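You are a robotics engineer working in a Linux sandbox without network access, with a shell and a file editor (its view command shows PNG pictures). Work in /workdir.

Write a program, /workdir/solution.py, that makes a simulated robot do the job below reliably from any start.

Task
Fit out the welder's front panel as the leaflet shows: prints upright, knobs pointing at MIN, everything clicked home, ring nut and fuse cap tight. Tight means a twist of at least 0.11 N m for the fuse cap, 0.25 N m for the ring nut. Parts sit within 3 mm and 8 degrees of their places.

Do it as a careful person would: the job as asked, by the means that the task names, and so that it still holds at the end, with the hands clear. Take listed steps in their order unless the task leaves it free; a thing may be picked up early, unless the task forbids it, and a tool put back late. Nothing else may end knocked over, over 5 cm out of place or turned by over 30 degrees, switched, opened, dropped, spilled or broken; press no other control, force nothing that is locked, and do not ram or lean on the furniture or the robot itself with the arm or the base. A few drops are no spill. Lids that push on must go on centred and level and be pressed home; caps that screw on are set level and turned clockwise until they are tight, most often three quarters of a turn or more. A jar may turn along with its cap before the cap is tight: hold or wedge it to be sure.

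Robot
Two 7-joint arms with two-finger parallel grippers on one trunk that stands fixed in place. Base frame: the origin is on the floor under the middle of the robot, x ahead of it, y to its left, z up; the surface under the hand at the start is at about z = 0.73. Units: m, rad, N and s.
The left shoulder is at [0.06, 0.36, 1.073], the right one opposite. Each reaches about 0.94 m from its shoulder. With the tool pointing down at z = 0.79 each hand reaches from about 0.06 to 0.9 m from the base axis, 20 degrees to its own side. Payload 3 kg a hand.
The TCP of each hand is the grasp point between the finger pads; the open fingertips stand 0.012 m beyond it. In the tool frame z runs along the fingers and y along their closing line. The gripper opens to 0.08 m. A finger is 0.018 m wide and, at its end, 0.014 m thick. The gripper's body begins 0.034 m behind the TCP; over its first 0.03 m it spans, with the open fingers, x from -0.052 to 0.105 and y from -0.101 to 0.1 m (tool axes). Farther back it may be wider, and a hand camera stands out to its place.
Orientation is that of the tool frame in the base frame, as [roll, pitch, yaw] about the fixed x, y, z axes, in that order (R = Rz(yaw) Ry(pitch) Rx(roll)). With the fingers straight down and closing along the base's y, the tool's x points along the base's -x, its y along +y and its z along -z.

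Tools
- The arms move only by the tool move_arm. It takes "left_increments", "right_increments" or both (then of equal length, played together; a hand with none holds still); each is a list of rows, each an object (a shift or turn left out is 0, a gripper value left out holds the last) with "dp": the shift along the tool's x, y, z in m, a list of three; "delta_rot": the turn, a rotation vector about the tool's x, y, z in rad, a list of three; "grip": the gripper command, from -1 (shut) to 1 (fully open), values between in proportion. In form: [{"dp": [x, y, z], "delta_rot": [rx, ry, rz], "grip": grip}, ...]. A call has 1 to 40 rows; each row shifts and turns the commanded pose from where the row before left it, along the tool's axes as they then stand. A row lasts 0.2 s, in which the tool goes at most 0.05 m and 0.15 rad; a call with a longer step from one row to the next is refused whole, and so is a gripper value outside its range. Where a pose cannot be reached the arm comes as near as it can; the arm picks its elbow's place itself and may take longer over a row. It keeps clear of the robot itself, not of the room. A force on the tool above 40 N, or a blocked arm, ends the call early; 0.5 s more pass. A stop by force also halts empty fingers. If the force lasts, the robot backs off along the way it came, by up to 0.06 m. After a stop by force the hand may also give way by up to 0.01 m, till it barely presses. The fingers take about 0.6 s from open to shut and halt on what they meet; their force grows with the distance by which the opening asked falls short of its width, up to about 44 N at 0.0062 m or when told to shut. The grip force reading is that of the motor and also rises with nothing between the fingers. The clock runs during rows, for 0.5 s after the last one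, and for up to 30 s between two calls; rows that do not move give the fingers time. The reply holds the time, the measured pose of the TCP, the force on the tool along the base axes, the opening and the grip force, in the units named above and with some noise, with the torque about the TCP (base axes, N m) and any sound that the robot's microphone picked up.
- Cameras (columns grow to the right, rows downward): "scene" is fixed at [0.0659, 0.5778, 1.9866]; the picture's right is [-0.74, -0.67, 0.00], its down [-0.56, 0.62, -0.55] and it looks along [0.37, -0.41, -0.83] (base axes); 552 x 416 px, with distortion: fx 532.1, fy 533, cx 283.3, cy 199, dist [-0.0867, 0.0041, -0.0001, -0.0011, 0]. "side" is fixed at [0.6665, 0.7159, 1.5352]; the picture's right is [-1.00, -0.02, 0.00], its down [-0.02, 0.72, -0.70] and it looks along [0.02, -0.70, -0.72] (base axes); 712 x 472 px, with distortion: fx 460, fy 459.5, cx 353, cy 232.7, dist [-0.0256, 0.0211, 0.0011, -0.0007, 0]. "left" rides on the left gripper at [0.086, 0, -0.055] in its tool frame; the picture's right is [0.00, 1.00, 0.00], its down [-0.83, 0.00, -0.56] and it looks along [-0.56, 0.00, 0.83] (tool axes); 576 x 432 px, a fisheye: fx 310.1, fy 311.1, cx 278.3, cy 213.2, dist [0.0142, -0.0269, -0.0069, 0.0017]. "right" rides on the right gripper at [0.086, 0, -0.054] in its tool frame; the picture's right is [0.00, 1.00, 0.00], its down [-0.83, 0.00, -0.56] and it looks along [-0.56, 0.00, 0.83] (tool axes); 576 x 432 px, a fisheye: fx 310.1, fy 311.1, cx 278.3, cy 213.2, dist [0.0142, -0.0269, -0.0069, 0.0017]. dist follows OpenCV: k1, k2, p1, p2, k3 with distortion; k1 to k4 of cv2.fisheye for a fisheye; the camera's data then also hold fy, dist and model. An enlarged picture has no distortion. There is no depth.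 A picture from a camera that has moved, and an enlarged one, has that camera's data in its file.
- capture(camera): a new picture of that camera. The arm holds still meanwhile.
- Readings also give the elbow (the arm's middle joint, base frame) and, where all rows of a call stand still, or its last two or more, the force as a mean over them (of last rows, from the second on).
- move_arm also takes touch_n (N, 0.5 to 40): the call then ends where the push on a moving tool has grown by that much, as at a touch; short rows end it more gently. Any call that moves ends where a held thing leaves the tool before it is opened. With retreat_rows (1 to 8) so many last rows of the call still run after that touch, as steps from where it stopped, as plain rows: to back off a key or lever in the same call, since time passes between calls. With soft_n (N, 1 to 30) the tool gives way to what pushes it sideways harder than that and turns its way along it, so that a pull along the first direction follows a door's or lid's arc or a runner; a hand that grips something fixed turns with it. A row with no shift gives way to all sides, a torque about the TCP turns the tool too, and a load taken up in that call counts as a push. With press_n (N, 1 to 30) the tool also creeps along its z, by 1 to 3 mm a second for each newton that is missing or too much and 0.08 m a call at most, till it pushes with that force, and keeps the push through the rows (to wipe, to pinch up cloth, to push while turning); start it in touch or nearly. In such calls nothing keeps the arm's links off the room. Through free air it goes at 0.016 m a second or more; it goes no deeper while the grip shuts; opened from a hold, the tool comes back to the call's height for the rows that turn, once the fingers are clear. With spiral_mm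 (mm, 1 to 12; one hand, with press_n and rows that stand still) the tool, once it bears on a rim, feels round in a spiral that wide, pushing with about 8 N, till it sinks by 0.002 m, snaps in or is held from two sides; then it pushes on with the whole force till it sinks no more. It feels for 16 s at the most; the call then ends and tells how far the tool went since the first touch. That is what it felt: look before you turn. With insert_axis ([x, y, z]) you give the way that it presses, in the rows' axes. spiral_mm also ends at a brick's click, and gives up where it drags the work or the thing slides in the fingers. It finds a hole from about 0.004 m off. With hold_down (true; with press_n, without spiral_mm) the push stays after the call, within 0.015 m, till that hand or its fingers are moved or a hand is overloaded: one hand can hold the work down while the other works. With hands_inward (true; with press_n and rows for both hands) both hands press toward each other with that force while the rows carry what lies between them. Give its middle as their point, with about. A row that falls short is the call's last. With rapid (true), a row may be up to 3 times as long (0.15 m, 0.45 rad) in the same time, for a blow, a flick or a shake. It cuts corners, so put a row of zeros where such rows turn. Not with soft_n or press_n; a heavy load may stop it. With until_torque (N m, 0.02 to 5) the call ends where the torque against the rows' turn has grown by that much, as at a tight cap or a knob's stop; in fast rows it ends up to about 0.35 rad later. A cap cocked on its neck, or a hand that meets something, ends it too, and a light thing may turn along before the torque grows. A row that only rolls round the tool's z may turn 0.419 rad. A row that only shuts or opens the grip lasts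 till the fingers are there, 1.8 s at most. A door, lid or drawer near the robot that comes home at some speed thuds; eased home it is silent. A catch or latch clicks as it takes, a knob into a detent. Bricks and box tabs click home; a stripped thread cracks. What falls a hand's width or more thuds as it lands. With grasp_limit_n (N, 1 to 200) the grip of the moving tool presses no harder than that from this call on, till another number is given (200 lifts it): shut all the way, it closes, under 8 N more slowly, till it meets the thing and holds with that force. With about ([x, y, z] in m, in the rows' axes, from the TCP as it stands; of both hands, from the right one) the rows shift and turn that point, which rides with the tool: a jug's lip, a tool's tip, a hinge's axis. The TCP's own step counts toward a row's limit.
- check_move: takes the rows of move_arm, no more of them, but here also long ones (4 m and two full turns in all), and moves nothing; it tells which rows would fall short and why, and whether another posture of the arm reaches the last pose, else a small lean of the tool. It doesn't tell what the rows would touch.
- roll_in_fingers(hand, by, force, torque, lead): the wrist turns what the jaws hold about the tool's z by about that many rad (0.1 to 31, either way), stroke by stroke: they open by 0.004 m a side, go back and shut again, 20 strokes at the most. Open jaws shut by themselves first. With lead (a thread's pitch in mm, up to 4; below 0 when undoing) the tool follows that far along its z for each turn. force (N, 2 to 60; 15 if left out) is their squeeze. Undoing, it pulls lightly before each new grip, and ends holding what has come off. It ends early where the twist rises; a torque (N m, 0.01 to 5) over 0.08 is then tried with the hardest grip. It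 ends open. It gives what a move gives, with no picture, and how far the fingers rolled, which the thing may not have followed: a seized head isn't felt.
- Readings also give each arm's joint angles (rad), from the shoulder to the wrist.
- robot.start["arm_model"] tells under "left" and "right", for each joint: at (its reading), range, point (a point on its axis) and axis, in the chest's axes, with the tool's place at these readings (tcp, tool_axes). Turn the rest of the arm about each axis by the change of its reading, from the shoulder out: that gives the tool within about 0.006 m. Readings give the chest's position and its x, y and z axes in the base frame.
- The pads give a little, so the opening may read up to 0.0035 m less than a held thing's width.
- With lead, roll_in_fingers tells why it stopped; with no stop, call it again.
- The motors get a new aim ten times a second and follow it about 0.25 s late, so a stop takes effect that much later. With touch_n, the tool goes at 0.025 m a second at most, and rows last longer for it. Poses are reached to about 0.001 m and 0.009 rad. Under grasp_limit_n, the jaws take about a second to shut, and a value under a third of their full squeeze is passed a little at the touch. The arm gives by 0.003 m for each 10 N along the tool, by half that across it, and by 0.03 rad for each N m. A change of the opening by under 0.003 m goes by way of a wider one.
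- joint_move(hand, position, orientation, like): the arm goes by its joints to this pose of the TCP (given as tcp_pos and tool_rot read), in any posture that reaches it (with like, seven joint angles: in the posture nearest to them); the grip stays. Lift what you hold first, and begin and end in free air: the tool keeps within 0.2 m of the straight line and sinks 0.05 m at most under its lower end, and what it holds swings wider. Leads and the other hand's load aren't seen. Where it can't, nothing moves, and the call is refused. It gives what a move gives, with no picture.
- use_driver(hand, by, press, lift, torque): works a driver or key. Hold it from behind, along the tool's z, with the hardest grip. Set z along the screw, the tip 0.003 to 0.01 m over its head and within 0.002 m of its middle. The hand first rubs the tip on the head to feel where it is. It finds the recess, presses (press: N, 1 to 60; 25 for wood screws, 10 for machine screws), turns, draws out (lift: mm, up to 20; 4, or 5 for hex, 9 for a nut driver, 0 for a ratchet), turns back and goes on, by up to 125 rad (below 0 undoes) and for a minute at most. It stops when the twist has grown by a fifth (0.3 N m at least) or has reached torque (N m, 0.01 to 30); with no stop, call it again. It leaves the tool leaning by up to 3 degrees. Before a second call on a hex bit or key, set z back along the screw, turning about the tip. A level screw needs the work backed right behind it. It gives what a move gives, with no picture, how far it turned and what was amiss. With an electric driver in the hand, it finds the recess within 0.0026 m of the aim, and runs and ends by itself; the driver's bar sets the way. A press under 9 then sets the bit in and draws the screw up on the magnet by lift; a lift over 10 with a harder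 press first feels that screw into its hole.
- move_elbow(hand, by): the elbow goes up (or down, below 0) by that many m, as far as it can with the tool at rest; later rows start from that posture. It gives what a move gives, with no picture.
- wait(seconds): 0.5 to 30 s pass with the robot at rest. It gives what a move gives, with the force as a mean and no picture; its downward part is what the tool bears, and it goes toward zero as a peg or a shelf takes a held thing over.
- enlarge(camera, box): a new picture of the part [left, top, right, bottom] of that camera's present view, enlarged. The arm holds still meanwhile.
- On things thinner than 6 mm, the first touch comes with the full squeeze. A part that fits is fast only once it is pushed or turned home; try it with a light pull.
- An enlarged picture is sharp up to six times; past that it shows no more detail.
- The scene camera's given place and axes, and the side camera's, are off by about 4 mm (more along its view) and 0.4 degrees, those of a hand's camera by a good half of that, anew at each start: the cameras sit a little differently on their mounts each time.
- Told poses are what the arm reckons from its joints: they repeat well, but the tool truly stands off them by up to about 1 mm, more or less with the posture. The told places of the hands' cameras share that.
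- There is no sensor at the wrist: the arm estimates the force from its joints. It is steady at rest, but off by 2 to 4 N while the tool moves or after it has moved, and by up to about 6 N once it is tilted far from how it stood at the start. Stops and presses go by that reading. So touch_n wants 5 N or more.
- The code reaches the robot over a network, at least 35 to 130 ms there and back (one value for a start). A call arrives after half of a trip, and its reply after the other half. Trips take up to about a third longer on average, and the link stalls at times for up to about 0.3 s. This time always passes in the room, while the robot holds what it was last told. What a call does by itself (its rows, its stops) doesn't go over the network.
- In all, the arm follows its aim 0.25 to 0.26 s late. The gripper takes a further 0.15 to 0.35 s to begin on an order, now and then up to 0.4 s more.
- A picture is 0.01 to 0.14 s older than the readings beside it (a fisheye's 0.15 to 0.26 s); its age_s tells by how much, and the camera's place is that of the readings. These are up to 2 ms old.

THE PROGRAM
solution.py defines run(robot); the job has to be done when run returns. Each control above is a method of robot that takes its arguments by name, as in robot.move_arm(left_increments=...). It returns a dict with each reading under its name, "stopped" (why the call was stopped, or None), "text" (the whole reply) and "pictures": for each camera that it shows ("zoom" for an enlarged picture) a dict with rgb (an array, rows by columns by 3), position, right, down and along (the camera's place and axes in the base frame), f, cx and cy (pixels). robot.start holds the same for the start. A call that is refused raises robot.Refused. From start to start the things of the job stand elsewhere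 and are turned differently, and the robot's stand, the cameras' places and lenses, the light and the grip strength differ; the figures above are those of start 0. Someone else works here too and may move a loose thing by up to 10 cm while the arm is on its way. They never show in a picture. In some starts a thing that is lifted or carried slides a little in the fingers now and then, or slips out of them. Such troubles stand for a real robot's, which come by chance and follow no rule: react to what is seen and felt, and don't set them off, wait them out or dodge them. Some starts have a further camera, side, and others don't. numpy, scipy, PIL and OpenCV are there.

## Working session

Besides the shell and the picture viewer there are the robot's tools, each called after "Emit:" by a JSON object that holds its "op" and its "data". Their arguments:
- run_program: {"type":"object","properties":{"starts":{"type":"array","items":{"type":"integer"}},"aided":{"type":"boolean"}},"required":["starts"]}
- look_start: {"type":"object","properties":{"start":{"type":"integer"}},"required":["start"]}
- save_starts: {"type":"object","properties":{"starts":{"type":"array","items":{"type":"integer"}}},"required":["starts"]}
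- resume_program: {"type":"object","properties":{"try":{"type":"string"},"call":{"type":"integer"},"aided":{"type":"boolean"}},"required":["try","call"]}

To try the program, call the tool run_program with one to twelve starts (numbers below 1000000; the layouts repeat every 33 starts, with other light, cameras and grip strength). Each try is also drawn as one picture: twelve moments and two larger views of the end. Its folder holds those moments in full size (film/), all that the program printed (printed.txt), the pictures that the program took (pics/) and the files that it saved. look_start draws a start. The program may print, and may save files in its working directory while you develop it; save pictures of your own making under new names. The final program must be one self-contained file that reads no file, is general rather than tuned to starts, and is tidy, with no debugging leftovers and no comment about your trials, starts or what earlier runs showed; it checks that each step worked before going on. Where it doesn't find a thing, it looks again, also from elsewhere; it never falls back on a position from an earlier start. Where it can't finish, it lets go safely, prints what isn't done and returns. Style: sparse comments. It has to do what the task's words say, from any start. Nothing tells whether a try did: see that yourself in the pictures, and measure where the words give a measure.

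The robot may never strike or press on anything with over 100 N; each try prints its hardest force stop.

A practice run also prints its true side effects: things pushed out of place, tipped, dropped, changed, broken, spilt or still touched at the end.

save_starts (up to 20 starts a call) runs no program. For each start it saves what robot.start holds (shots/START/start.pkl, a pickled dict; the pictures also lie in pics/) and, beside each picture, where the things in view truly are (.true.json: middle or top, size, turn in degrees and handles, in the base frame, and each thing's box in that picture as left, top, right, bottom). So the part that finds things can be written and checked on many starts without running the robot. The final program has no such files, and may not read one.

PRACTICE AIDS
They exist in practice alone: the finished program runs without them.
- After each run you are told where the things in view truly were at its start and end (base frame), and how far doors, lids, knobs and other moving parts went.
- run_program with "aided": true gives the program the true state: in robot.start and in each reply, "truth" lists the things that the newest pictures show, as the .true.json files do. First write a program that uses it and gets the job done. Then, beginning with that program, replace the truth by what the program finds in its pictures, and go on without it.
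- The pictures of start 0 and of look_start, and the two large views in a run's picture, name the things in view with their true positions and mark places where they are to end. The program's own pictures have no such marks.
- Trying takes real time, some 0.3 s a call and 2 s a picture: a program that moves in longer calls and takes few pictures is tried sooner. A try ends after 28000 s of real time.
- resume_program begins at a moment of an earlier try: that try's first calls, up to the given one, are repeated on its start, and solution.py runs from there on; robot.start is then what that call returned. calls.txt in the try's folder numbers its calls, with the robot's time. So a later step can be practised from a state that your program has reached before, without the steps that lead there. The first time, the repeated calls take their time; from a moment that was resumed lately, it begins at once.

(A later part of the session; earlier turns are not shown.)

View /workdir/view/a.png

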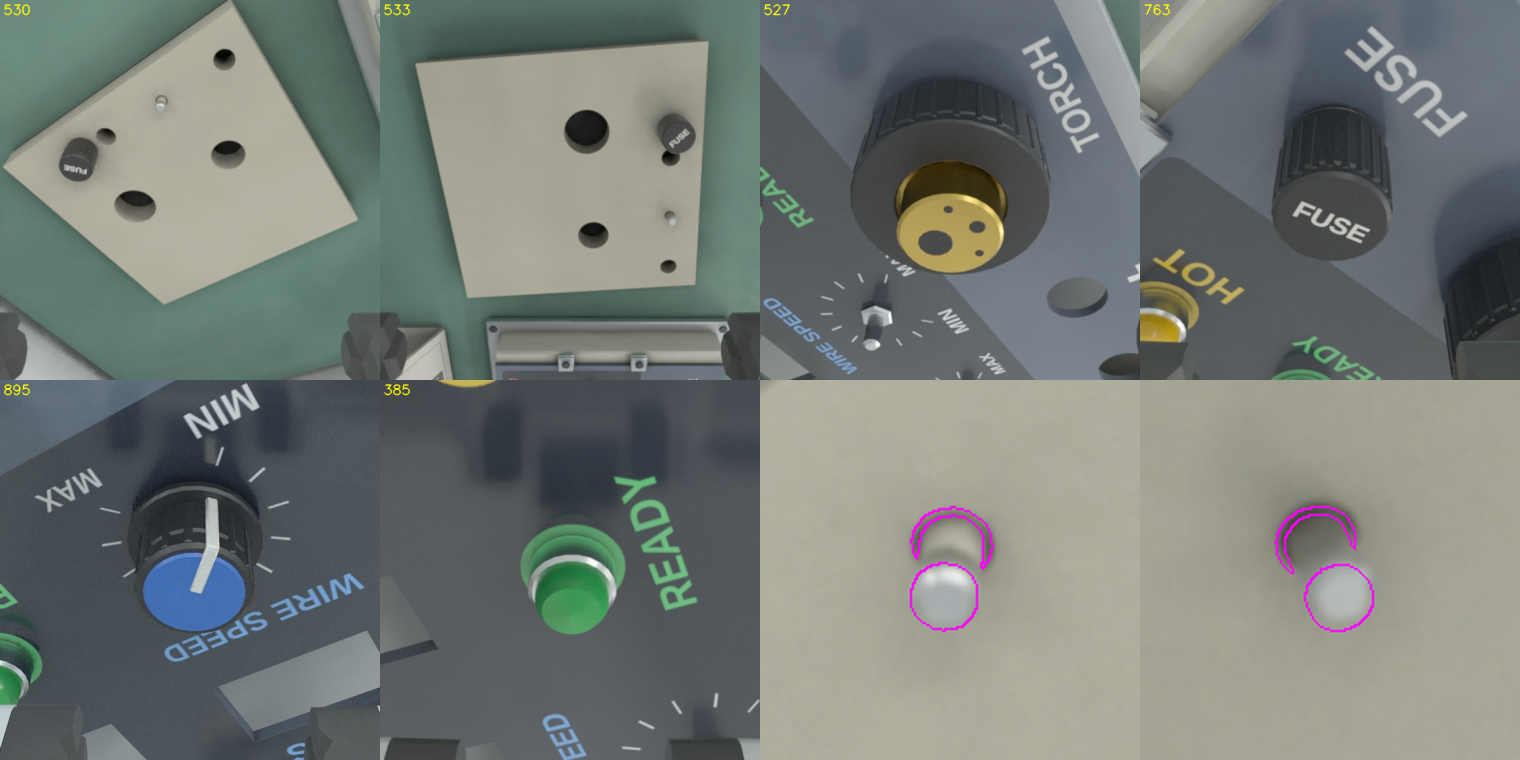

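```bash
cd /workdir; wc -l src/*.py dev/*; cat src/a_core.py src/b_view.py
```

```text
     178 src/a_core.py
     133 src/b_view.py
     235 src/c_bench.py
     347 src/d_parts.py
     236 src/e_find.py
     280 src/f_plan.py
     426 src/g_job.py
    6091 dev/ba.pkl
      51 dev/ba.py
      64 dev/base.py
      74 dev/base2.py
       7 dev/build.sh
      60 dev/off.py
      13 dev/sheet.py
      64 dev/spy.py
      10 dev/t1.py
      14 dev/t2.py
      36 dev/t3.py
      13 dev/tab.py
      37 dev/util.py
    8369 total
"""Fits out the welder's front panel, following the leaflet's steps."""
import functools
import itertools
import math

import cv2
import numpy as np
from scipy import ndimage
from scipy.optimize import least_squares, linear_sum_assignment, minimize
from scipy.spatial.transform import Rotation

MM = 0.001
DEG = math.pi / 180
TABLE_Z = 0.73
HANDS = ("left", "right")
DOWN = np.diag([-1.0, 1.0, -1.0])
SHOULDER = {"left": np.array([0.06, 0.36, 1.073]), "right": np.array([0.06, -0.36, 1.073])}
SIDE = {"left": 1, "right": -1}
CAMERA_PITCH = 0.596


class Trouble(Exception):
    """A step did not work out; the caller may look again and retry."""


# ---------------------------------------------------------------- geometry

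def turn(vector):
    return cv2.Rodrigues(np.asarray(vector, float))[0]


def turn_of(matrix):
    return Rotation.from_matrix(matrix).as_rotvec()


def yawed(angle):
    return turn([0, 0, angle])


def frame(position=(0, 0, 0), rotation=np.eye(3)):
    pose = np.eye(4)
    pose[:3, :3], pose[:3, 3] = rotation, position
    return pose


def inverse(pose):
    return frame(-pose[:3, :3].T @ pose[:3, 3], pose[:3, :3].T)


def apply(pose, points):
    return np.asarray(points) @ pose[:3, :3].T + pose[:3, 3]


def shifted(pose, shift):
    return frame(pose[:3, 3] + shift, pose[:3, :3])


def raised(pose, height):
    return shifted(pose, [0, 0, height])


def wrap(angle):
    return (angle + math.pi) % (2 * math.pi) - math.pi


def tilt_of(pose):
    return math.acos(np.clip(pose[2, 2], -1, 1))


def lean_and_yaw(rotation):
    """Splits a rotation into a lean (rotation vector) that follows a turn about the vertical."""
    axis = np.array([-rotation[1, 2], rotation[0, 2], 0.0])
    size = np.linalg.norm(axis)
    lean = axis / size * math.atan2(size, rotation[2, 2]) if size > 1e-9 else np.zeros(3)
    flat = turn(-lean) @ rotation
    return lean, math.atan2(flat[1, 0], flat[0, 0])


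# ---------------------------------------------------------------- arms

def attitude(name, pose):
    """The tool's lean and yaw, the yaw counted so that it never passes through the wrist's stop."""
    lean, yaw = lean_and_yaw(pose[:3, :3] @ DOWN)
    ahead = pose[:3, 3] - SHOULDER[name]
    centre = math.atan2(ahead[1], ahead[0]) - SIDE[name] * 45 * DEG
    return np.array([lean[0], lean[1], centre + wrap(yaw - centre)])


def path_through(name, poses, step, swing=0.14):
    path = [poses[0]]
    for a, b in zip(poses, poses[1:]):
        start = attitude(name, a)
        change = attitude(name, b) - start
        shift = b[:3, 3] - a[:3, 3]
        angle = np.linalg.norm(change[:2]) + abs(change[2])
        count = math.ceil(max(np.linalg.norm(shift) / step, angle / swing) - 1e-6)
        for share in np.arange(1, count + 1) / max(count, 1):
            x, y, yaw = start + share * change
            path.append(frame(a[:3, 3] + share * shift, turn([x, y, 0]) @ yawed(yaw) @ DOWN))
    return path


class Arm:
    def __init__(self, robot, name):
        self.robot, self.name = robot, name
        self.reply = robot.start
        self.lens = robot.start["pictures"][name]
        self.mount = inverse(self.pose) @ camera_frame(self.lens)
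        self.correction = np.zeros(6)
        self.mat_hues = []

    @property
    def pose(self):
        rotation = Rotation.from_euler("xyz", self.reply[self.name + "_tool_rot"]).as_matrix()
        return frame(self.reply[self.name + "_tcp_pos"], rotation)

    @property
    def opening(self):
        return self.reply[self.name + "_opening"]

    @staticmethod
    def rows(path):
        steps = [inverse(a) @ b for a, b in zip(path, path[1:])]
        return [{"dp": s[:3, 3].tolist(), "delta_rot": turn_of(s[:3, :3]).tolist()} for s in steps]

    def send(self, rows, **options):
        self.reply = self.robot.move_arm(**{self.name + "_increments": rows}, **options)
        return self.reply

    def move(self, *poses, step=0.04, opening=None, **options):
        """Goes through the poses; returns whether the last one was reached."""
        rows = self.rows(path_through(self.name, [self.pose, *poses], step)) or [{}]
        if opening is not None:
            rows[len(rows) // 3]["grip"] = grip_for(opening)
        for first in range(0, len(rows), 40):
            if self.send(rows[first:first + 40], **options)["stopped"]:
                return False
        return self.near(poses[-1], 8 * MM, 0.06)

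    def ease(self, pose, force=10):
        """Goes there slowly and stops at a touch; returns whether it got there."""
        self.move(pose, step=0.005, touch_n=force)
        return self.near(pose, 2 * MM, 0.03)

    def rest(self):
        self.send([{}])

    def near(self, pose, distance, angle):
        off = inverse(self.pose) @ pose
        return np.linalg.norm(off[:3, 3]) < distance and np.linalg.norm(turn_of(off[:3, :3])) < angle

    def settle(self, pose):
        for _ in range(3):
            if self.near(pose, 0.3 * MM, 0.005):
                break
            self.move(pose)
        return self.near(pose, 1.5 * MM, 0.02)

    def open(self, width):
        self.send([{"grip": grip_for(width)}])

    def shut(self, force):
        self.send([{"grip": -1}], grasp_limit_n=force)

    def looking(self, position, heading, slant):
        """The tool pose that puts the camera there, slanted from the vertical toward the heading."""
        rotation = yawed(heading) @ turn([0, CAMERA_PITCH - slant, 0]) @ DOWN
        return frame(np.asarray(position) - rotation @ self.mount[:3, 3], rotation)


def grip_for(width):
    return float(min(1.0, width / 0.04 - 1))


def camera_frame(picture):
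    axes = np.column_stack([picture["right"], picture["down"], picture["along"]])
    left, _, right = np.linalg.svd(axes)
    return frame(picture["position"], left @ right)


# ---------------------------------------------------------------- pictures

MAT_HUES = np.array([-0.34, -0.07])
MAT, BOARD, PANEL_FACE = np.array([[0, 0, 0], [0.55, 0.32, 0], [-0.1, 0.18, 0.33]])


def likeness(tones, tone, spread):
    return np.exp(-((tones[..., 1] - tone[1]) ** 2 + (tones[..., 2] - tone[2]) ** 2) / spread ** 2)


def corners(x, y, z):
    return np.array([[a, b, c] for a in x for b in y for c in z], float)


def finger_blocks(opening):
    """Convex pieces of the two fingers, as corner points in the tool frame."""
    blocks = []
    for side in (-1, 1):
        def level(z, half_width, inner, outer):
            return corners((-half_width, half_width), side * (opening / 2 / MM + np.array([inner, outer])), (z,))
        blocks.append(np.vstack([level(12, 9, 0, 12), level(-7, 9.5, 0, 17)]) * MM)
        blocks.append(np.vstack([level(-5, 10, 3, 17), level(-24, 11, 5, 27), level(-36, 11, -2, 28)]) * MM)
    return blocks


class View:
    """One picture with the place of its camera."""

    def __init__(self, picture, arm):
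        self.arm, self.tool, self.opening = arm, arm.pose, arm.opening
        self.rgb = np.ascontiguousarray(picture["rgb"], np.uint8)
        self.told = camera_frame(picture)
        self.focal = np.array([picture["f"], picture.get("fy", picture["f"])])
        self.centre = np.array([picture["cx"], picture["cy"]]) - 0.4
        self.fisheye = picture["dist"] if picture.get("model") == "fisheye" else None
        self.place(arm.correction)
        self.valid = self.unobstructed()
        self.tones = self.balanced()

    def place(self, correction):
        self.pose = self.told @ frame(correction[:3], turn(correction[3:]))
        self.position = self.pose[:3, 3]

    def project(self, points):
        local = (np.asarray(points) - self.position) @ self.pose[:3, :3]
        return lens_pixels(local, self.focal, self.centre, self.fisheye)

    def rays(self, pixels):
        flat = (np.asarray(pixels, float) - self.centre) / self.focal
        depth = np.ones(flat.shape[:-1] + (1,))
        if self.fisheye is not None:
            seen = angle = np.linalg.norm(flat, axis=-1, keepdims=True) + 1e-9
            for _ in range(5):
                angle = seen / fisheye_stretch(angle, self.fisheye)
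            flat, depth = flat / seen * np.sin(angle), np.cos(angle)
        return np.concatenate([flat, depth], -1) @ self.pose[:3, :3].T

    def on_level(self, pixels, z):
        rays = self.rays(pixels)
        return self.position + rays * ((z - self.position[2]) / np.minimum(rays[..., 2:], -1e-3))

    def unobstructed(self):
        height, width = self.rgb.shape[:2]
        valid = np.ones((height, width), np.uint8)
        if self.fisheye is not None:
            rows, columns = np.ogrid[:height, :width]
            valid[np.hypot(columns - self.centre[0], rows - self.centre[1]) > 305] = 0
        palm = [corners((0.01, 0.028), (y, y + 0.02), (-0.05, -0.034)) for y in np.arange(-0.1, 0.09, 0.02)]
        for block in finger_blocks(self.opening) + palm:
            pixels = np.clip(self.project(apply(self.tool, block)), -3000, 3000)
            cv2.fillConvexPoly(valid, cv2.convexHull(pixels.astype(np.int32)), 0)
        margin = 2 * int(self.focal[0] * 0.012) + 1
        return cv2.erode(valid, np.ones((margin, margin), np.uint8)) if self.fisheye is not None else valid

    def balanced(self):
        """Brightness and two hues (log scale), relative to the bench mat."""
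        logs = np.log(cv2.GaussianBlur(self.rgb.astype(np.float32), (0, 0), 0.7) + 10)
        tones = np.dstack([logs.mean(2), logs[..., 0] - logs[..., 1], logs[..., 2] - logs[..., 1]])
        sample = tones[::3, ::3][self.valid[::3, ::3] > 0]
        if self.fisheye is not None:
            mat = np.linalg.norm(sample[:, 1:] - MAT_HUES, axis=1) < 0.18
            if mat.mean() > 0.2:
                self.arm.mat_hues.append(np.median(sample[mat, 1:], 0))
        hues = np.median(self.arm.mat_hues or [MAT_HUES], 0)
        levels = [sample[np.linalg.norm(sample[:, 1:] - hues - tone[1:], axis=1) < 0.06, 0] - tone[0]
                  for tone in (MAT, BOARD, PANEL_FACE)]
        levels = np.concatenate(levels)
        level = np.median(levels if len(levels) > 0.03 * len(sample) else sample[:, 0])
        return tones - np.float32([level, *hues])

    def resample(self, image, points):
        """The image's values at a grid of points, and where they are in view."""
        pixels = self.project(points).astype(np.float32)
        values = cv2.remap(image, pixels[..., 0], pixels[..., 1], cv2.INTER_LINEAR)
        return values, cv2.remap(self.valid, pixels[..., 0], pixels[..., 1], cv2.INTER_NEAREST) > 0


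def fisheye_stretch(angle, k):
    square = angle * angle
    return 1 + square * (k[0] + square * (k[1] + square * (k[2] + square * k[3])))


def lens_pixels(local, focal, centre, fisheye):
    if fisheye is None:
        return centre + focal * local[..., :2] / np.maximum(local[..., 2:], 1e-3)
    radius = np.linalg.norm(local[..., :2], axis=-1, keepdims=True) + 1e-9
    angle = np.minimum(np.arctan2(radius, local[..., 2:]), 1.3)
    return centre + focal * local[..., :2] / radius * angle * fisheye_stretch(angle, fisheye)


class Grid:
    """A level raster over the table: rows run along x, columns along y."""

    def __init__(self, x, y, cell):
        self.origin, self.cell = np.array([x[0], y[0]]), cell
        self.shape = round((x[1] - x[0]) / cell), round((y[1] - y[0]) / cell)

    def points(self, z):
        rows, columns = np.indices(self.shape)
        return self.at(np.stack([rows, columns], -1), z)

    def at(self, cells, z):
        xy = self.origin + np.asarray(cells) * self.cell
        return np.concatenate([xy, np.full(xy.shape[:-1] + (1,), z)], -1)

    def cells(self, points):
        return (np.asarray(points)[..., :2] - self.origin) / self.cell

    def fill(self, image, points, value):
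        outline = cv2.convexHull(np.round(self.cells(points)[:, ::-1] * 16).astype(np.int32))
        cv2.fillConvexPoly(image, outline, value, shift=4)
```

```bash
cd /workdir; cat src/c_bench.py
```

```text
# ---------------------------------------------------------------- the panel and the bench

PANEL_Z, BOARD_Z = TABLE_Z + 0.041, TABLE_Z + 0.024
# The panel's prints in its own frame (x right, y up, mm): middle of the ink, width, height.
PRINTS = np.array([
    (-87.86, 90.12, 38, 9), (-17.83, 90.11, 33, 9), (47.92, 89.82, 25, 9), (99.37, 90.21, 39, 8),
    (-87.47, 36.03, 49, 8), (-18.48, 36.14, 56, 7), (48, 16, 22, 22), (100, 16, 22, 22),
    (46.58, -1.87, 37, 8), (99.26, -1.71, 26, 9), (104.15, -77.92, 30, 9), (32.03, -95.68, 39, 8),
    (-48, -92, 13, 13), (-100, -92, 13, 4), (-107.23, -18.73, 15, 7), (-37.29, -18.76, 15, 7),
    (-69.69, -18.75, 16, 6), (0.47, -18.76, 16, 6)])
BENCH = Grid((0.2, 1.2), (-0.9, 0.8), 2 * MM)


def disc_kernel(diameter, cell=BENCH.cell):
    size = int(round(diameter / cell)) | 1
    return cv2.getStructuringElement(cv2.MORPH_ELLIPSE, (size, size))


def opened(mask, diameter):
    return cv2.morphologyEx(mask.astype(np.uint8), cv2.MORPH_OPEN, disc_kernel(diameter)) > 0


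def grown(mask, margin):
    return cv2.dilate(mask.astype(np.uint8), disc_kernel(2 * margin)) > 0


def ink(view, points, cell):
    """Bright thin strokes as they lie on a plane."""
    grey, seen = view.resample(view.rgb.max(2).astype(np.float32), points)
    size = int(6 * MM / cell) | 1
    return cv2.morphologyEx(grey, cv2.MORPH_TOPHAT, np.ones((size, size), np.uint8)), seen


def print_pattern(points):
    """Where the panel has ink, at points in its frame."""
    pattern = np.zeros(points.shape[:-1], np.float32)
    for x, y, width, height in PRINTS * MM:
        dx, dy = np.abs(points[..., 0] - x), np.abs(points[..., 1] - y)
        ring = width == height > 20 * MM
        pattern[np.abs(np.hypot(dx, dy) - 9 * MM) < 2 * MM if ring else (dx < width / 2) & (dy < height / 2)] = 1
    return pattern


def blend(views, grid, z, measure):
    """The mean of measure(view, points) over the views, the steeper ones counting more."""
    points = grid.points(z)
    total, weights = np.zeros(grid.shape), np.full(grid.shape, 1e-9)
    for view in views:
        values, seen = measure(view, points)
        rays = view.position - points
        weight = seen * (rays[..., 2] / np.linalg.norm(rays, axis=-1)) ** 6
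        total += weight * values
        weights += weight
    return (total / weights).astype(np.float32)


def like(tone, spread):
    def measure(view, points):
        tones, seen = view.resample(view.tones, points)
        return likeness(tones, tone, spread), seen
    return measure


def find_panel(views):
    """The panel's pose from its pattern of prints, or None."""
    face = cv2.blur(blend(views, BENCH, PANEL_Z, like(PANEL_FACE, 0.2)), (9, 9))
    strokes = blend(views, BENCH, PANEL_Z, lambda view, points: ink(view, points, BENCH.cell))
    strokes = cv2.GaussianBlur(np.sqrt(strokes) * np.minimum(face * 4, 1), (0, 0), 1)
    window = Grid((-0.17, 0.17), (-0.17, 0.17), BENCH.cell)
    best = (0.3, None)
    for yaw in np.arange(-180, 180, 2) * DEG:
        local = window.points(0) @ yawed(yaw)
        inside = (np.abs(local[..., 0]) < 0.13) & (np.abs(local[..., 1]) < 0.103)
        pattern = cv2.GaussianBlur(print_pattern(local), (0, 0), 1)
        pattern = (pattern - pattern[inside].mean()) * inside
        scores = cv2.matchTemplate(strokes, pattern, cv2.TM_CCORR) / np.abs(pattern).sum()
        _, score, _, (column, row) = cv2.minMaxLoc(scores)
        if score > best[0]:
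            best = score, frame(BENCH.at((row, column), PANEL_Z) - [*window.origin, 0], yawed(yaw))
    return best[1]


def print_sightings(view, panel):
    """The prints that a view shows clearly: their points on the panel, and their pixels."""
    grid = Grid((-0.15, 0.15), (-0.12, 0.12), 0.5 * MM)
    local = grid.points(0)
    strokes, seen = ink(view, apply(panel, local), grid.cell)
    strokes *= seen
    pattern = print_pattern(local)[24:-24, 24:-24]
    scores = cv2.matchTemplate(np.sqrt(strokes), pattern - pattern.mean(), cv2.TM_CCORR)
    shift = np.array(cv2.minMaxLoc(scores)[3][::-1]) - 24
    points, pixels = [], []
    for x, y, width, height in PRINTS * MM:
        middle = grid.cells((x, y)) + shift
        for _ in range(2):
            low, high = (np.round(middle + side * (np.array([width, height]) / 2 + 2 * MM) / grid.cell).astype(int)
                         for side in (-1, 1))
            window = slice(max(low[0], 0), high[0] + 1), slice(max(low[1], 0), high[1] + 1)
            bright = np.percentile(strokes[window], 95)
            if not seen[window].all() or bright < 15:
                break
            middle = ndimage.center_of_mass(np.clip(strokes[window] / bright - 0.3, 0, 0.5)) + np.maximum(low, 0)
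        else:
            if np.linalg.norm(middle - shift - grid.cells((x, y))) * grid.cell < 3 * MM:
                points.append((x, y, 0))
                pixels.append(view.project(apply(panel, grid.at(middle, 0))))
    return np.array(points), np.array(pixels)


def calibrate(views, panel):
    """Fits the hand cameras' mounts and the panel's pose to the prints.

    Returns the panel's pose, and its pose as each arm reckons places."""
    hands = {view.arm.name: view.arm for view in views}
    for _ in range(2):
        sightings = [(view, *print_sightings(view, panel)) for view in views]
        sightings = [s for s in sightings if len(s[1]) >= 6]
        if {s[0].arm.name for s in sightings} != set(HANDS):
            raise Trouble("the panel's prints are not clear")

        def panels(x):
            common = frame(panel[:3, 3] + x[:3], yawed(x[3]) @ panel[:3, :3])
            return common, {"left": shifted(common, x[4:7]), "right": shifted(common, -x[4:7])}

        def misfit(x):
            common, own = panels(x)
            mounts, wobbles = dict(zip(HANDS, x[7:19].reshape(2, 6))), x[19:].reshape(-1, 6)
            errors = [[(common[2, 3] - PANEL_Z) / (0.5 * MM)], x[4:7] / (0.4 * MM),
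                      x[7:19] / np.tile([3 * MM] * 3 + [0.004] * 3, 2),
                      (wobbles / ([0.3 * MM] * 3 + [0.001] * 3)).ravel()]
            for (view, points, pixels), wobble in zip(sightings, wobbles):
                view.place(mounts[view.arm.name] + wobble)
                off = (view.project(apply(own[view.arm.name], points)) - pixels).ravel() / 0.25
                errors.append(off / (1 + off ** 2 / 4) ** 0.25)
            return np.concatenate(errors)

        start = np.zeros(19 + 6 * len(sightings))
        start[7:19] = np.concatenate([hands[name].correction for name in HANDS])
        fit = least_squares(misfit, start, x_scale=MM, max_nfev=15)
        panel, own = panels(fit.x)
        for name, mount in zip(HANDS, fit.x[7:19].reshape(2, 6)):
            hands[name].correction = mount
        for view in views:
            view.place(view.arm.correction)
    DEBUG['cal'] = fit, sightings #DEV
    return panel, own


def mat_seen(views):
    """Cells of the bench where some view shows bare mat."""
    points = BENCH.points(TABLE_Z)
    best = np.zeros(BENCH.shape, np.float32)
    for view in views:
        values, seen = like(MAT, 0.14)(view, points)
        best = np.maximum(best, values * seen)
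    return opened(best > 0.5, 10 * MM)


def mat_extent(mat):
    """The near, far, right and left limits of the mat; there may be walls beyond them."""
    broad = opened(mat, 40 * MM)
    rows, columns = np.nonzero(broad.sum(1) > 40)[0], np.nonzero(broad.sum(0) > 40)[0]
    if not len(rows) or not len(columns):
        raise Trouble("the bench is not in view")
    (near, right, _), (far, left, _) = BENCH.at([(rows[0], columns[0]), (rows[-1], columns[-1])], 0)
    return near, far, right, left


class Bench:
    """Heights of everything but the loose parts."""

    def __init__(self, views, panel):
        points = BENCH.points(TABLE_Z)
        mat = mat_seen(views)
        self.near, self.far, self.right, self.left = mat_extent(mat)
        self.inside = ((points[..., :2] > (self.near + 0.02, self.right + 0.015))
                       & (points[..., :2] < (self.far - 0.03, self.left - 0.015))).all(-1)
        local = np.abs(apply(inverse(panel), points)[..., :2]) / MM
        self.jig = (local < (158, 118)).all(-1)
        self.panel = (local < (135, 105)).all(-1)
        self.boards = self.find_boards(views, (local < (520, 260)).all(-1) & ~self.jig)
        self.floor = np.full(BENCH.shape, TABLE_Z, np.float32)
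        self.floor[self.jig] = TABLE_Z + 7 * MM
        self.floor[(local < (145, 103)).all(-1)] = PANEL_Z - 5 * MM
        self.floor[self.panel] = PANEL_Z
        self.floor[self.boards] = BOARD_Z
        for x, y, radius, height in PANEL_FITTINGS:
            BENCH.fill(self.floor, apply(panel, (disc(2 * radius, 0) + (x, y, 0)) * MM), PANEL_Z + height * MM)

        covered = ~mat & ~grown(self.jig | self.boards, 14 * MM)
        covered |= ~opened(~covered, 30 * MM) & ~grown(self.jig | self.boards, 60 * MM)
        self.foreign = ndimage.binary_opening(covered, np.ones((35, 35)))
        behind = self.foreign & (points[..., 0] > panel[0, 3] + 0.125)
        self.floor[self.foreign] = TABLE_Z + 50 * MM
        # A tent card rises steeply from its front edge.
        rise = np.cumsum(behind, 0) * BENCH.cell * 3.0
        self.floor[behind] = TABLE_Z + np.clip(rise, 0.01, 0.275)[behind]
        self.floor[(points[..., 0] > self.far + 0.01) | (points[..., 1] < self.right - 0.005)] = 2.0

    def height(self, points, heights=None):
        heights = self.floor if heights is None else heights
        cells = np.round(BENCH.cells(points)).astype(int)
        return heights[np.clip(cells[..., 0], 0, BENCH.shape[0] - 1), np.clip(cells[..., 1], 0, BENCH.shape[1] - 1)]

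    def in_sight(self, points, eye):
        rays = eye - points
        rays /= np.linalg.norm(rays, axis=-1, keepdims=True)
        clear = np.ones(points.shape[:-1], bool)
        for distance in (0.004, 0.012, 0.022, 0.035, 0.08, 0.15):
            passing = points + rays * distance
            clear &= passing[..., 2] > self.height(passing) - 2 * MM
        return clear

    def find_boards(self, views, region):
        beige = blend(views, BENCH, BOARD_Z, like(BOARD, 0.07)) > 0.4
        labels, count = ndimage.label(opened(ndimage.binary_fill_holes(beige & region), 24 * MM))
        boards = np.zeros(BENCH.shape, np.uint8)
        for label in range(1, count + 1):
            cells = np.argwhere(labels == label)
            box = cv2.minAreaRect(cells.astype(np.float32))
            if len(cells) * BENCH.cell ** 2 > 0.03 and max(box[1]) * BENCH.cell < 0.24:
                BENCH.fill(boards, BENCH.at(cv2.boxPoints(box), 0), 1)
        return boards > 0


def disc(diameter, z, count=20):
    angles = np.arange(count) * 2 * math.pi / count
    return np.column_stack([np.cos(angles) * diameter / 2, np.sin(angles) * diameter / 2, np.full(count, z)])


# What stands up from the panel: x, y, radius, height (mm).
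PANEL_FITTINGS = [(32, -60, 20, 10), (104, -56, 11, 8), (-88, 4, 6, 14), (-18, 4, 6, 14),
                  (-141, 41, 10, 6), (141, 41, 10, 6), (-141, -26, 10, 6), (141, -26, 10, 6)]
```

```bash
cd /workdir; cat src/d_parts.py
```

```text
# ---------------------------------------------------------------- the parts

NEUTRAL = np.array([0.29, 0.11])
# Tone (brightness, two hues), and its spread in brightness, in saturation and across it.
MATERIALS = {
    "black": ((-0.72, 0.24, 0.09), (0.36, 0.10, 0.05)),
    "shade": ((-0.80, 0.08, 0.04), (0.42, 0.13, 0.05)),
    "white": ((0.60, 0.31, 0.09), (0.28, 0.06, 0.06)),
    "cream": ((0.35, 0.35, -0.08), (0.35, 0.07, 0.07)),
    "steel": ((0.10, 0.20, 0.06), (0.48, 0.11, 0.06)),
    "grey": ((0.15, 0.27, 0.14), (0.26, 0.04, 0.04)),
    "brass": ((-0.15, 0.48, -0.58), (0.40, 0.26, 0.10)),
    "red": ((-0.27, 1.17, 0.12), (0.28, 0.30, 0.08)),
    "blue": ((-0.15, -0.06, 0.67), (0.26, 0.20, 0.10)),
    "green": ((-0.20, -0.52, -0.45), (0.26, 0.22, 0.08)),
    "yellow": ((0.12, 0.52, -0.88), (0.25, 0.30, 0.08)),
    "orange": ((-0.08, 0.83, -0.48), (0.30, 0.15, 0.08)),
}


def oblong(width, depth, z, x=0.0, y=0.0):
    return np.array([(x + a * width / 2, y + b * depth / 2, z) for a, b in ((1, 1), (-1, 1), (-1, -1), (1, -1))])


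def stroke(x0, y0, x1, y1, width, z):
    along = np.array([x1 - x0, y1 - y0, 0.0])
    across = np.cross((0, 0, 1), along) / np.linalg.norm(along) * width / 2
    start = np.array([x0, y0, z])
    return np.array([start - across, start + along - across, start + along + across, start + across])


def solid(material, *outlines, marks=()):
    """A convex body with flat marks on it; a mark's corners run anticlockwise as seen from outside."""
    return material, np.vstack(outlines), marks


def drum(material, diameter, bottom, top, chamfer=0.0, marks=()):
    foot = [disc(diameter - 2 * chamfer, bottom)] if chamfer else []
    return solid(material, *foot, disc(diameter, bottom + chamfer), disc(diameter, top), marks=marks)


class Shape:
    """A part as a stack of convex bodies, in mm from the middle of its foot, its print along y."""

    def __init__(self, *solids, square=False, turned=False):
        self.parts, self.square, self.turned = solids, square, turned or square
        self.materials = sorted(({s[0] for s in solids} | {m[0] for s in solids for m in s[2]}) - {"any"})
        self.colour = next(name for name in reversed(MATERIALS) if name in self.materials)
        label = {name: i + 1 for i, name in enumerate(self.materials)} | {"any": 0}
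        chunks, self.solids = [], []

        def keep(points):
            first = sum(map(len, chunks))
            chunks.append(points * MM)
            return slice(first, first + len(points))

        for material, points, marks in solids:
            faces = [(label[name], keep(p), np.cross(p[1] - p[0], p[2] - p[1]), p[0] * MM) for name, p in marks]
            self.solids.append((label[material], keep(points), points[:, 2].min() * MM, faces))
        self.points = np.vstack(chunks)
        self.bodies = [self.points[span] for _, span, _, _ in self.solids]
        self.hull = np.vstack(self.bodies)
        self.middle = np.array([0, 0, (self.hull[:, 2].min() + self.hull[:, 2].max()) / 2])
        self.radius = np.linalg.norm(self.hull - self.middle, axis=1).max()
        self.foot = self.hull[:, 2].min()

    def head(self):
        """What shows of the part when its stem is in a hole."""
        return Shape(*self.parts[1:], square=self.square, turned=self.turned) if self.parts[1:] else self

    def draw(self, labels, pixels, eye):
        """Paints the materials as seen from eye (in the part's frame)."""
        pixels = (pixels * 16).astype(np.int32)
        below = [s for s in self.solids if s[2] < eye[2]]
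        for label, span, _, faces in self.solids[:len(below) - 1 if below else None:-1] + below:
            cv2.fillConvexPoly(labels, cv2.convexHull(pixels[span]), label, shift=4)
            for mark, outline, normal, point in faces:
                if normal @ (eye - point) > 0:
                    cv2.fillConvexPoly(labels, pixels[outline], mark, shift=4)


def meter(colour):
    face = [(colour, oblong(45, 21, 24, y=2.5)), ("white", oblong(45, 4.2, 24, y=-11)),
            ("any", oblong(21.5, 9.4, 24, -5.3, 2.6)), ("any", oblong(7, 9.4, 24, 13.7, 2.6))]
    return Shape(solid("black", oblong(42, 23, 0), oblong(44.4, 25.6, 1.5), oblong(44.4, 25.6, 17)),
                 solid("black", oblong(49, 30, 17), oblong(49, 30, 22), oblong(46, 27, 23.8), marks=face),
                 square=True)


def rocker(colour):
    def sloped(points):
        return points + np.outer(points[:, 1], (0, 0, 0.173))

    signs = [("ink", stroke(0, 2, 0, 10, 1, 27.3)), ("ink", disc(6.6, 27.3, 12) - (0, 7, 0)),
             (colour, disc(4.6, 27.3, 12) - (0, 7, 0))]
    return Shape(solid("black", oblong(18.6, 25.6, 0), oblong(21, 28, 1.5), oblong(21, 28, 17)),
                 solid("black", oblong(24.6, 31.6, 17), oblong(24.6, 31.6, 22.5), oblong(22.6, 29.6, 24)),
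                 solid(colour, oblong(18.8, 26, 24), sloped(oblong(18.8, 26, 27.25)),
                       marks=[(name, sloped(points)) for name, points in signs]),
                 square=True)


def lens(colour):
    return Shape(drum("shade", 12, 0, 17, 1.2), drum("steel", 16.5, 17, 23.5),
                 solid(colour, disc(14, 23.5), disc(13.5, 27), disc(10, 30)))


def terminal(colour):
    socket = [("brass", disc(18, 30)), ("any", disc(10, 30))]
    return Shape(drum(colour, 22, 0, 17, 1.2), drum(colour, 31.4, 17, 30, marks=socket))


def knob(colour):
    side = np.array([(12, -1.1, 3.5), (12, 1.1, 3.5), (12, 1.1, 19), (12, -1.1, 19)])
    pointer = [("white", points @ yawed(225 * DEG).T) for points in (stroke(1, 0, 12, 0, 2.2, 19.2), side)]
    return Shape(drum("black", 28.6, 0, 3),
                 drum("black", 23.6, 3, 18.3, marks=[(colour, disc(20.6, 18.8)), *pointer]), turned=True)


def connector():
    holes = [("black", disc(d, 36, 12) + (x, y, 0))
             for x, y, d in ((0, 3.4, 8.5), (0, -8.2, 4), (-8, -4.7, 2.4), (8, -4.7, 2.4))]
    return Shape(drum("brass", 23, 0, 18, 1.2), drum("brass", 35.6, 18, 22),
                 drum("brass", 25.8, 22, 36, marks=holes), turned=True)


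def fuse_cap():
    letters = [(-7.2, -1, -7.2, 3.2), (-7.2, 2.8, -4.3, 2.8), (-7.2, 1, -4.6, 1), (-3.1, -0.4, -3.1, 3.2),
               (-0.4, -0.4, -0.4, 3.2), (-2.9, -0.6, -0.6, -0.6), (1, 2.8, 3.5, 2.8), (0.9, 1.9, 3.6, 0.3),
               (0.8, -0.6, 3.4, -0.6), (4.9, -1, 4.9, 3.2), (4.9, 2.8, 7.6, 2.8), (4.9, 1.1, 7.4, 1.1),
               (4.9, -0.6, 7.7, -0.6)]
    return Shape(drum("black", 22.4, 0, 23, marks=[("ink", stroke(*s, 0.7, 23)) for s in letters]), turned=True)


BUSH = Shape(drum("orange", 31, 0, 15, 1.2), drum("orange", 38.4, 15, 22, marks=[("any", disc(24, 22))]))
NUT = Shape(drum("black", 51.6, 0, 22, marks=[("any", disc(28, 22)), ("any", disc(41, 0)[::-1])]))
FUSE = Shape(drum("steel", 6, 0, 6), drum("cream", 5.4, 6, 26), drum("steel", 6, 26, 32))
FUSE_IN_HOLE = Shape(drum("black", 7.6, 20, 20.1), drum("any", 6, 20.1, 30.5), drum("steel", 6, 30.5, 32))


class Part:
    def __init__(self, name, shape, hole, seat, entry, tip, clicks=False, thread=None):
        """hole: x, y on the panel; seat, entry: its foot's height over the panel when pushed in and when
        it first meets the hole; tip: how far up it the fingertips hold it (all mm).
        thread: its lead (mm), how far it screws down (mm) and the twist to give it (N m)."""
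        self.name, self.shape, self.clicks, self.thread = name, shape, clicks, thread
        self.head = FUSE_IN_HOLE if shape is FUSE else shape.head()
        self.hole, self.seat, self.entry, self.tip = np.array(hole) * MM, seat * MM, entry * MM, tip * MM
        self.pose, self.guess, self.last_seen, self.mounted = None, None, None, False

    @property
    def middle(self):
        return apply(self.pose, self.shape.middle)

    def twin_of(self, other):
        """Whether the two differ in colour only."""
        return np.array_equal(self.shape.hull, other.shape.hull)

    def target(self, panel):
        return panel @ frame([*self.hole, self.seat])


def leaflet_steps():
    return [
        Part("volt meter", meter("red"), (-88, 66), -17, 0, 18.2, clicks=True),
        Part("amp meter", meter("blue"), (-18, 66), -17, 0, 18.2, clicks=True),
        Part("gas rocker", rocker("grey"), (48, 66), -17, 0, 18.2, clicks=True),
        Part("power rocker", rocker("red"), (100, 66), -17, 0, 18.2, clicks=True),
        Part("ready lens", lens("green"), (48, 16), -17, 0, 18.2, clicks=True),
        Part("overheat lens", lens("yellow"), (100, 16), -17, 0, 18.2, clicks=True),
        Part("insulating bush", BUSH, (32, -60), -5, 10, 16),
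        Part("torch connector", connector(), (32, -60), -1, 17, 24),
        Part("ring nut", NUT, (32, -60), 8.3, 24, 8, thread=(2, 5.3, 0.35)),
        Part("fuse", FUSE, (104, -56), -13, 8, 23.5),
        Part("fuse cap", fuse_cap(), (104, -56), 4.5, 19, 10, thread=(1, 3, 0.16)),
        Part("plus terminal", terminal("red"), (-48, -66), -17, 0, 19, clicks=True),
        Part("minus terminal", terminal("black"), (-100, -66), -17, 0, 19, clicks=True),
        Part("voltage knob", knob("red"), (-88, 4), 2, 14, 6, clicks=True),
        Part("speed knob", knob("blue"), (-18, 4), 2, 14, 6, clicks=True),
    ]


# ---------------------------------------------------------------- fitting shapes to pictures

def material_density(tones, material):
    tone, spread = MATERIALS[material]
    hue = np.array(tone[1:]) - NEUTRAL
    x, y = hue / (np.linalg.norm(hue) + 1e-9)
    axes = np.float32([[1, 0, 0], [0, x, -y], [0, y, x]]) / np.float32(spread)
    distance = np.square((tones - np.float32(tone)) @ axes).sum(-1)
    return np.exp(-distance / 2) / np.float32(15.75 * np.prod(spread))


def surround_density(tones, surround):
    """How common each pixel's tone is round about, in full light or in shadow."""
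    step, low, size = np.array([0.12, 0.04, 0.04]), np.array([-2.2, -1.2, -1.8]), (32, 80, 80)
    bins = np.clip(((tones - low) / step).astype(int), 0, np.array(size) - 1)
    index = np.ravel_multi_index(tuple(np.moveaxis(bins, -1, 0)), size)
    counts = np.bincount(index[surround], minlength=np.prod(size)).reshape(size).astype(np.float32)
    counts[:-2] += 0.25 * counts[2:] + 0
    counts[:-4] += 0.10 * counts[4:]
    density = ndimage.gaussian_filter(counts, 0.9, truncate=3) / (counts.sum() + 1) / np.prod(step)
    return density.ravel()[index].astype(np.float32)


class Patch:
    """What one view shows round a place, laid on a plane through it, as evidence for each material."""

    def __init__(self, view, plane, reach, cell, bench=None):
        self.cell, self.half, self.local = cell, round(reach / cell), inverse(plane)
        self.eye, self.camera = view.position, apply(self.local, view.position)
        offsets = (np.indices((2 * self.half + 1,) * 2)[::-1] - self.half) * cell
        points = apply(plane, np.dstack([*offsets, 0 * offsets[0]]))
        shrink = cell * view.focal[0] / np.linalg.norm(self.camera)
        tones = cv2.GaussianBlur(view.tones, (0, 0), 0.4 * shrink) if shrink > 1.5 else view.tones
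        self.tones, self.seen = view.resample(tones, points)
        self.surround = surround_density(self.tones, self.seen & (np.hypot(*offsets) > 0.8 * reach))
        if bench is not None:
            rays = self.eye - points
            share = ((plane[:3, 3] - points) * rays).sum(-1) / np.square(rays).sum(-1)
            self.seen &= bench.in_sight(points + rays * share[..., None], self.eye)
        self.maps, self.stacks = {}, {}

    def evidence(self, material):
        if material not in self.maps:
            if material == "ink":
                level = self.tones[..., 0]
                value = np.clip((level - cv2.GaussianBlur(level, (0, 0), 1.2 * MM / self.cell)) * 40, -2, 6)
            else:
                ratio = (material_density(self.tones, material) + 0.05) / (self.surround + 0.1)
                value = np.clip(np.log(ratio), -2, 2)
            self.maps[material] = (value * self.seen * (self.cell / MM) ** 2 / 2).astype(np.float32)
        return self.maps[material]

    def render(self, shape, pose):
        points = apply(self.local @ pose, shape.points)
        stretch = self.camera[2] / np.maximum(self.camera[2] - points[:, 2:], 0.01)
        pixels = (self.camera[:2] + (points[:, :2] - self.camera[:2]) * stretch) / self.cell + self.half
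        labels = np.zeros(self.seen.shape, np.uint8)
        shape.draw(labels, pixels, (self.eye - pose[:3, 3]) @ pose[:3, :3])
        return labels

    def score(self, shape, pose):
        """The area (mm2) that agrees with the shape, less the area that disagrees."""
        if shape not in self.stacks:
            maps = [self.evidence(name) for name in shape.materials]
            self.stacks[shape] = np.concatenate([0 * maps[0], *maps]).ravel()
        labels = self.render(shape, pose).ravel()
        inside = np.flatnonzero(labels)
        return float(self.stacks[shape][labels[inside] * np.intp(labels.size) + inside].sum())

    def area(self, shape, pose):
        return np.count_nonzero(self.render(shape, pose) * self.seen) * (self.cell / MM) ** 2

    def scores_around(self, shape, pose, span):
        """The score for every shift along the plane by up to span cells."""
        labels = self.render(shape, pose)[span:-span, span:-span]
        scores = np.zeros((2 * span + 1,) * 2, np.float32)
        for label, name in enumerate(shape.materials, 1):
            mask = np.uint8(labels == label)
            x, y, width, height = cv2.boundingRect(mask)
            if width and name != "ink":
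                window = self.evidence(name)[y:y + height + 2 * span, x:x + width + 2 * span]
                scores += cv2.matchTemplate(window, np.float32(mask[y:y + height, x:x + width]), cv2.TM_CCORR)
        return scores

    def colour_score(self, shape, pose):
        """The score and the area of the shape's most telling material alone."""
        mask = self.render(shape, pose) == shape.materials.index(shape.colour) + 1
        return self.evidence(shape.colour)[mask].sum(), np.count_nonzero(mask & self.seen) * (self.cell / MM) ** 2


def total_score(patches, shape, pose):
    return sum(patch.score(shape, pose) for patch in patches) / len(patches)


def agreement(patches, shape, pose):
    """From -1 to 1: how well the pictures bear the pose out."""
    area = sum(patch.area(shape, pose) for patch in patches) / len(patches)
    return total_score(patches, shape, pose) / max(area, 20)


def nudged(shape, pose, change):
    """The pose shifted by change[:3] and turned by change[3:] about the shape's middle."""
    middle = apply(pose, shape.middle)
    rotation = turn(change[3:]) @ pose[:3, :3]
    return frame(middle + change[:3] - rotation @ shape.middle, rotation)


def refine(patches, shape, pose, freedoms, steps, penalty=lambda pose: 0.0):
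    """Climbs to the best pose along the freedoms (rows of shift and turn), with ever smaller steps."""
    freedoms = np.array(freedoms, float) * ([1] * 3 + [1.5 / shape.radius] * 3)

    def cost(x):
        trial = nudged(shape, pose, x @ freedoms)
        return penalty(trial) - total_score(patches, shape, trial)

    for step in steps:
        simplex = np.vstack([np.zeros(len(freedoms)), np.eye(len(freedoms)) * step])
        options = {"initial_simplex": simplex - simplex.mean(0), "xatol": step / 12, "fatol": 1e9, "maxfev": 220}
        result = minimize(cost, simplex[0], method="Nelder-Mead", options=options)
        if result.fun < cost(simplex[0]):
            pose = nudged(shape, pose, result.x @ freedoms)
    return pose


def freedoms_of(shape, pose, upright):
    spin = [np.r_[0, 0, 0, pose[:3, 2]]] if shape.turned else []
    if upright:
        return [*np.eye(6)[:2], *spin]
    return [*np.eye(6)[:3], np.r_[0, 0, 0, pose[:3, 0]], np.r_[0, 0, 0, pose[:3, 1]], *spin]


def best_spin(patches, shape, pose):
    if not shape.turned:
        return pose
    spins = (0, math.pi) if shape.square else np.arange(0, 360, 6) * DEG
    return max((pose @ frame(rotation=yawed(a)) for a in spins), key=lambda p: total_score(patches, shape, p))


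def attitudes(shape, lying):
    """Rotations in which the shape may rest, for a first search."""
    if not lying:
        return [yawed(a * DEG) for a in range(0, 360, 15 if shape.square else 360)]
    spins = (0, 90, 180, 270) if shape.square else (0,)
    tilts = (20, 82) if shape.square else (25, 55, 80, 105, 130, 155)
    leaning = [yawed(a * DEG) @ turn([t * DEG, 0, 0]) @ yawed(s * DEG)
               for a in range(0, 360, 24) for t in tilts for s in spins]
    return leaning + [r @ DOWN for r in attitudes(shape, False)]


def resting(shape, rotation, xy, floor):
    lowest = (shape.hull @ rotation[2]).min()
    return frame(np.r_[xy - (rotation @ shape.middle)[:2], floor - lowest], rotation)


def search(patches, shape, xy, floor, lying, span=10 * MM):
    """Resting poses near xy, the likeliest first. The patches lie on one level plane."""
    cell = patches[0].cell
    cells, found = round(span / cell), []
    for rotation in attitudes(shape, lying):
        pose = resting(shape, rotation, xy, floor)
        _, score, _, place = cv2.minMaxLoc(sum(p.scores_around(shape, pose, cells) for p in patches))
        found.append((score, shifted(pose, np.r_[(np.array(place) - cells) * cell, 0])))
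    return [pose for _, pose in sorted(found, key=lambda f: -f[0])]
```

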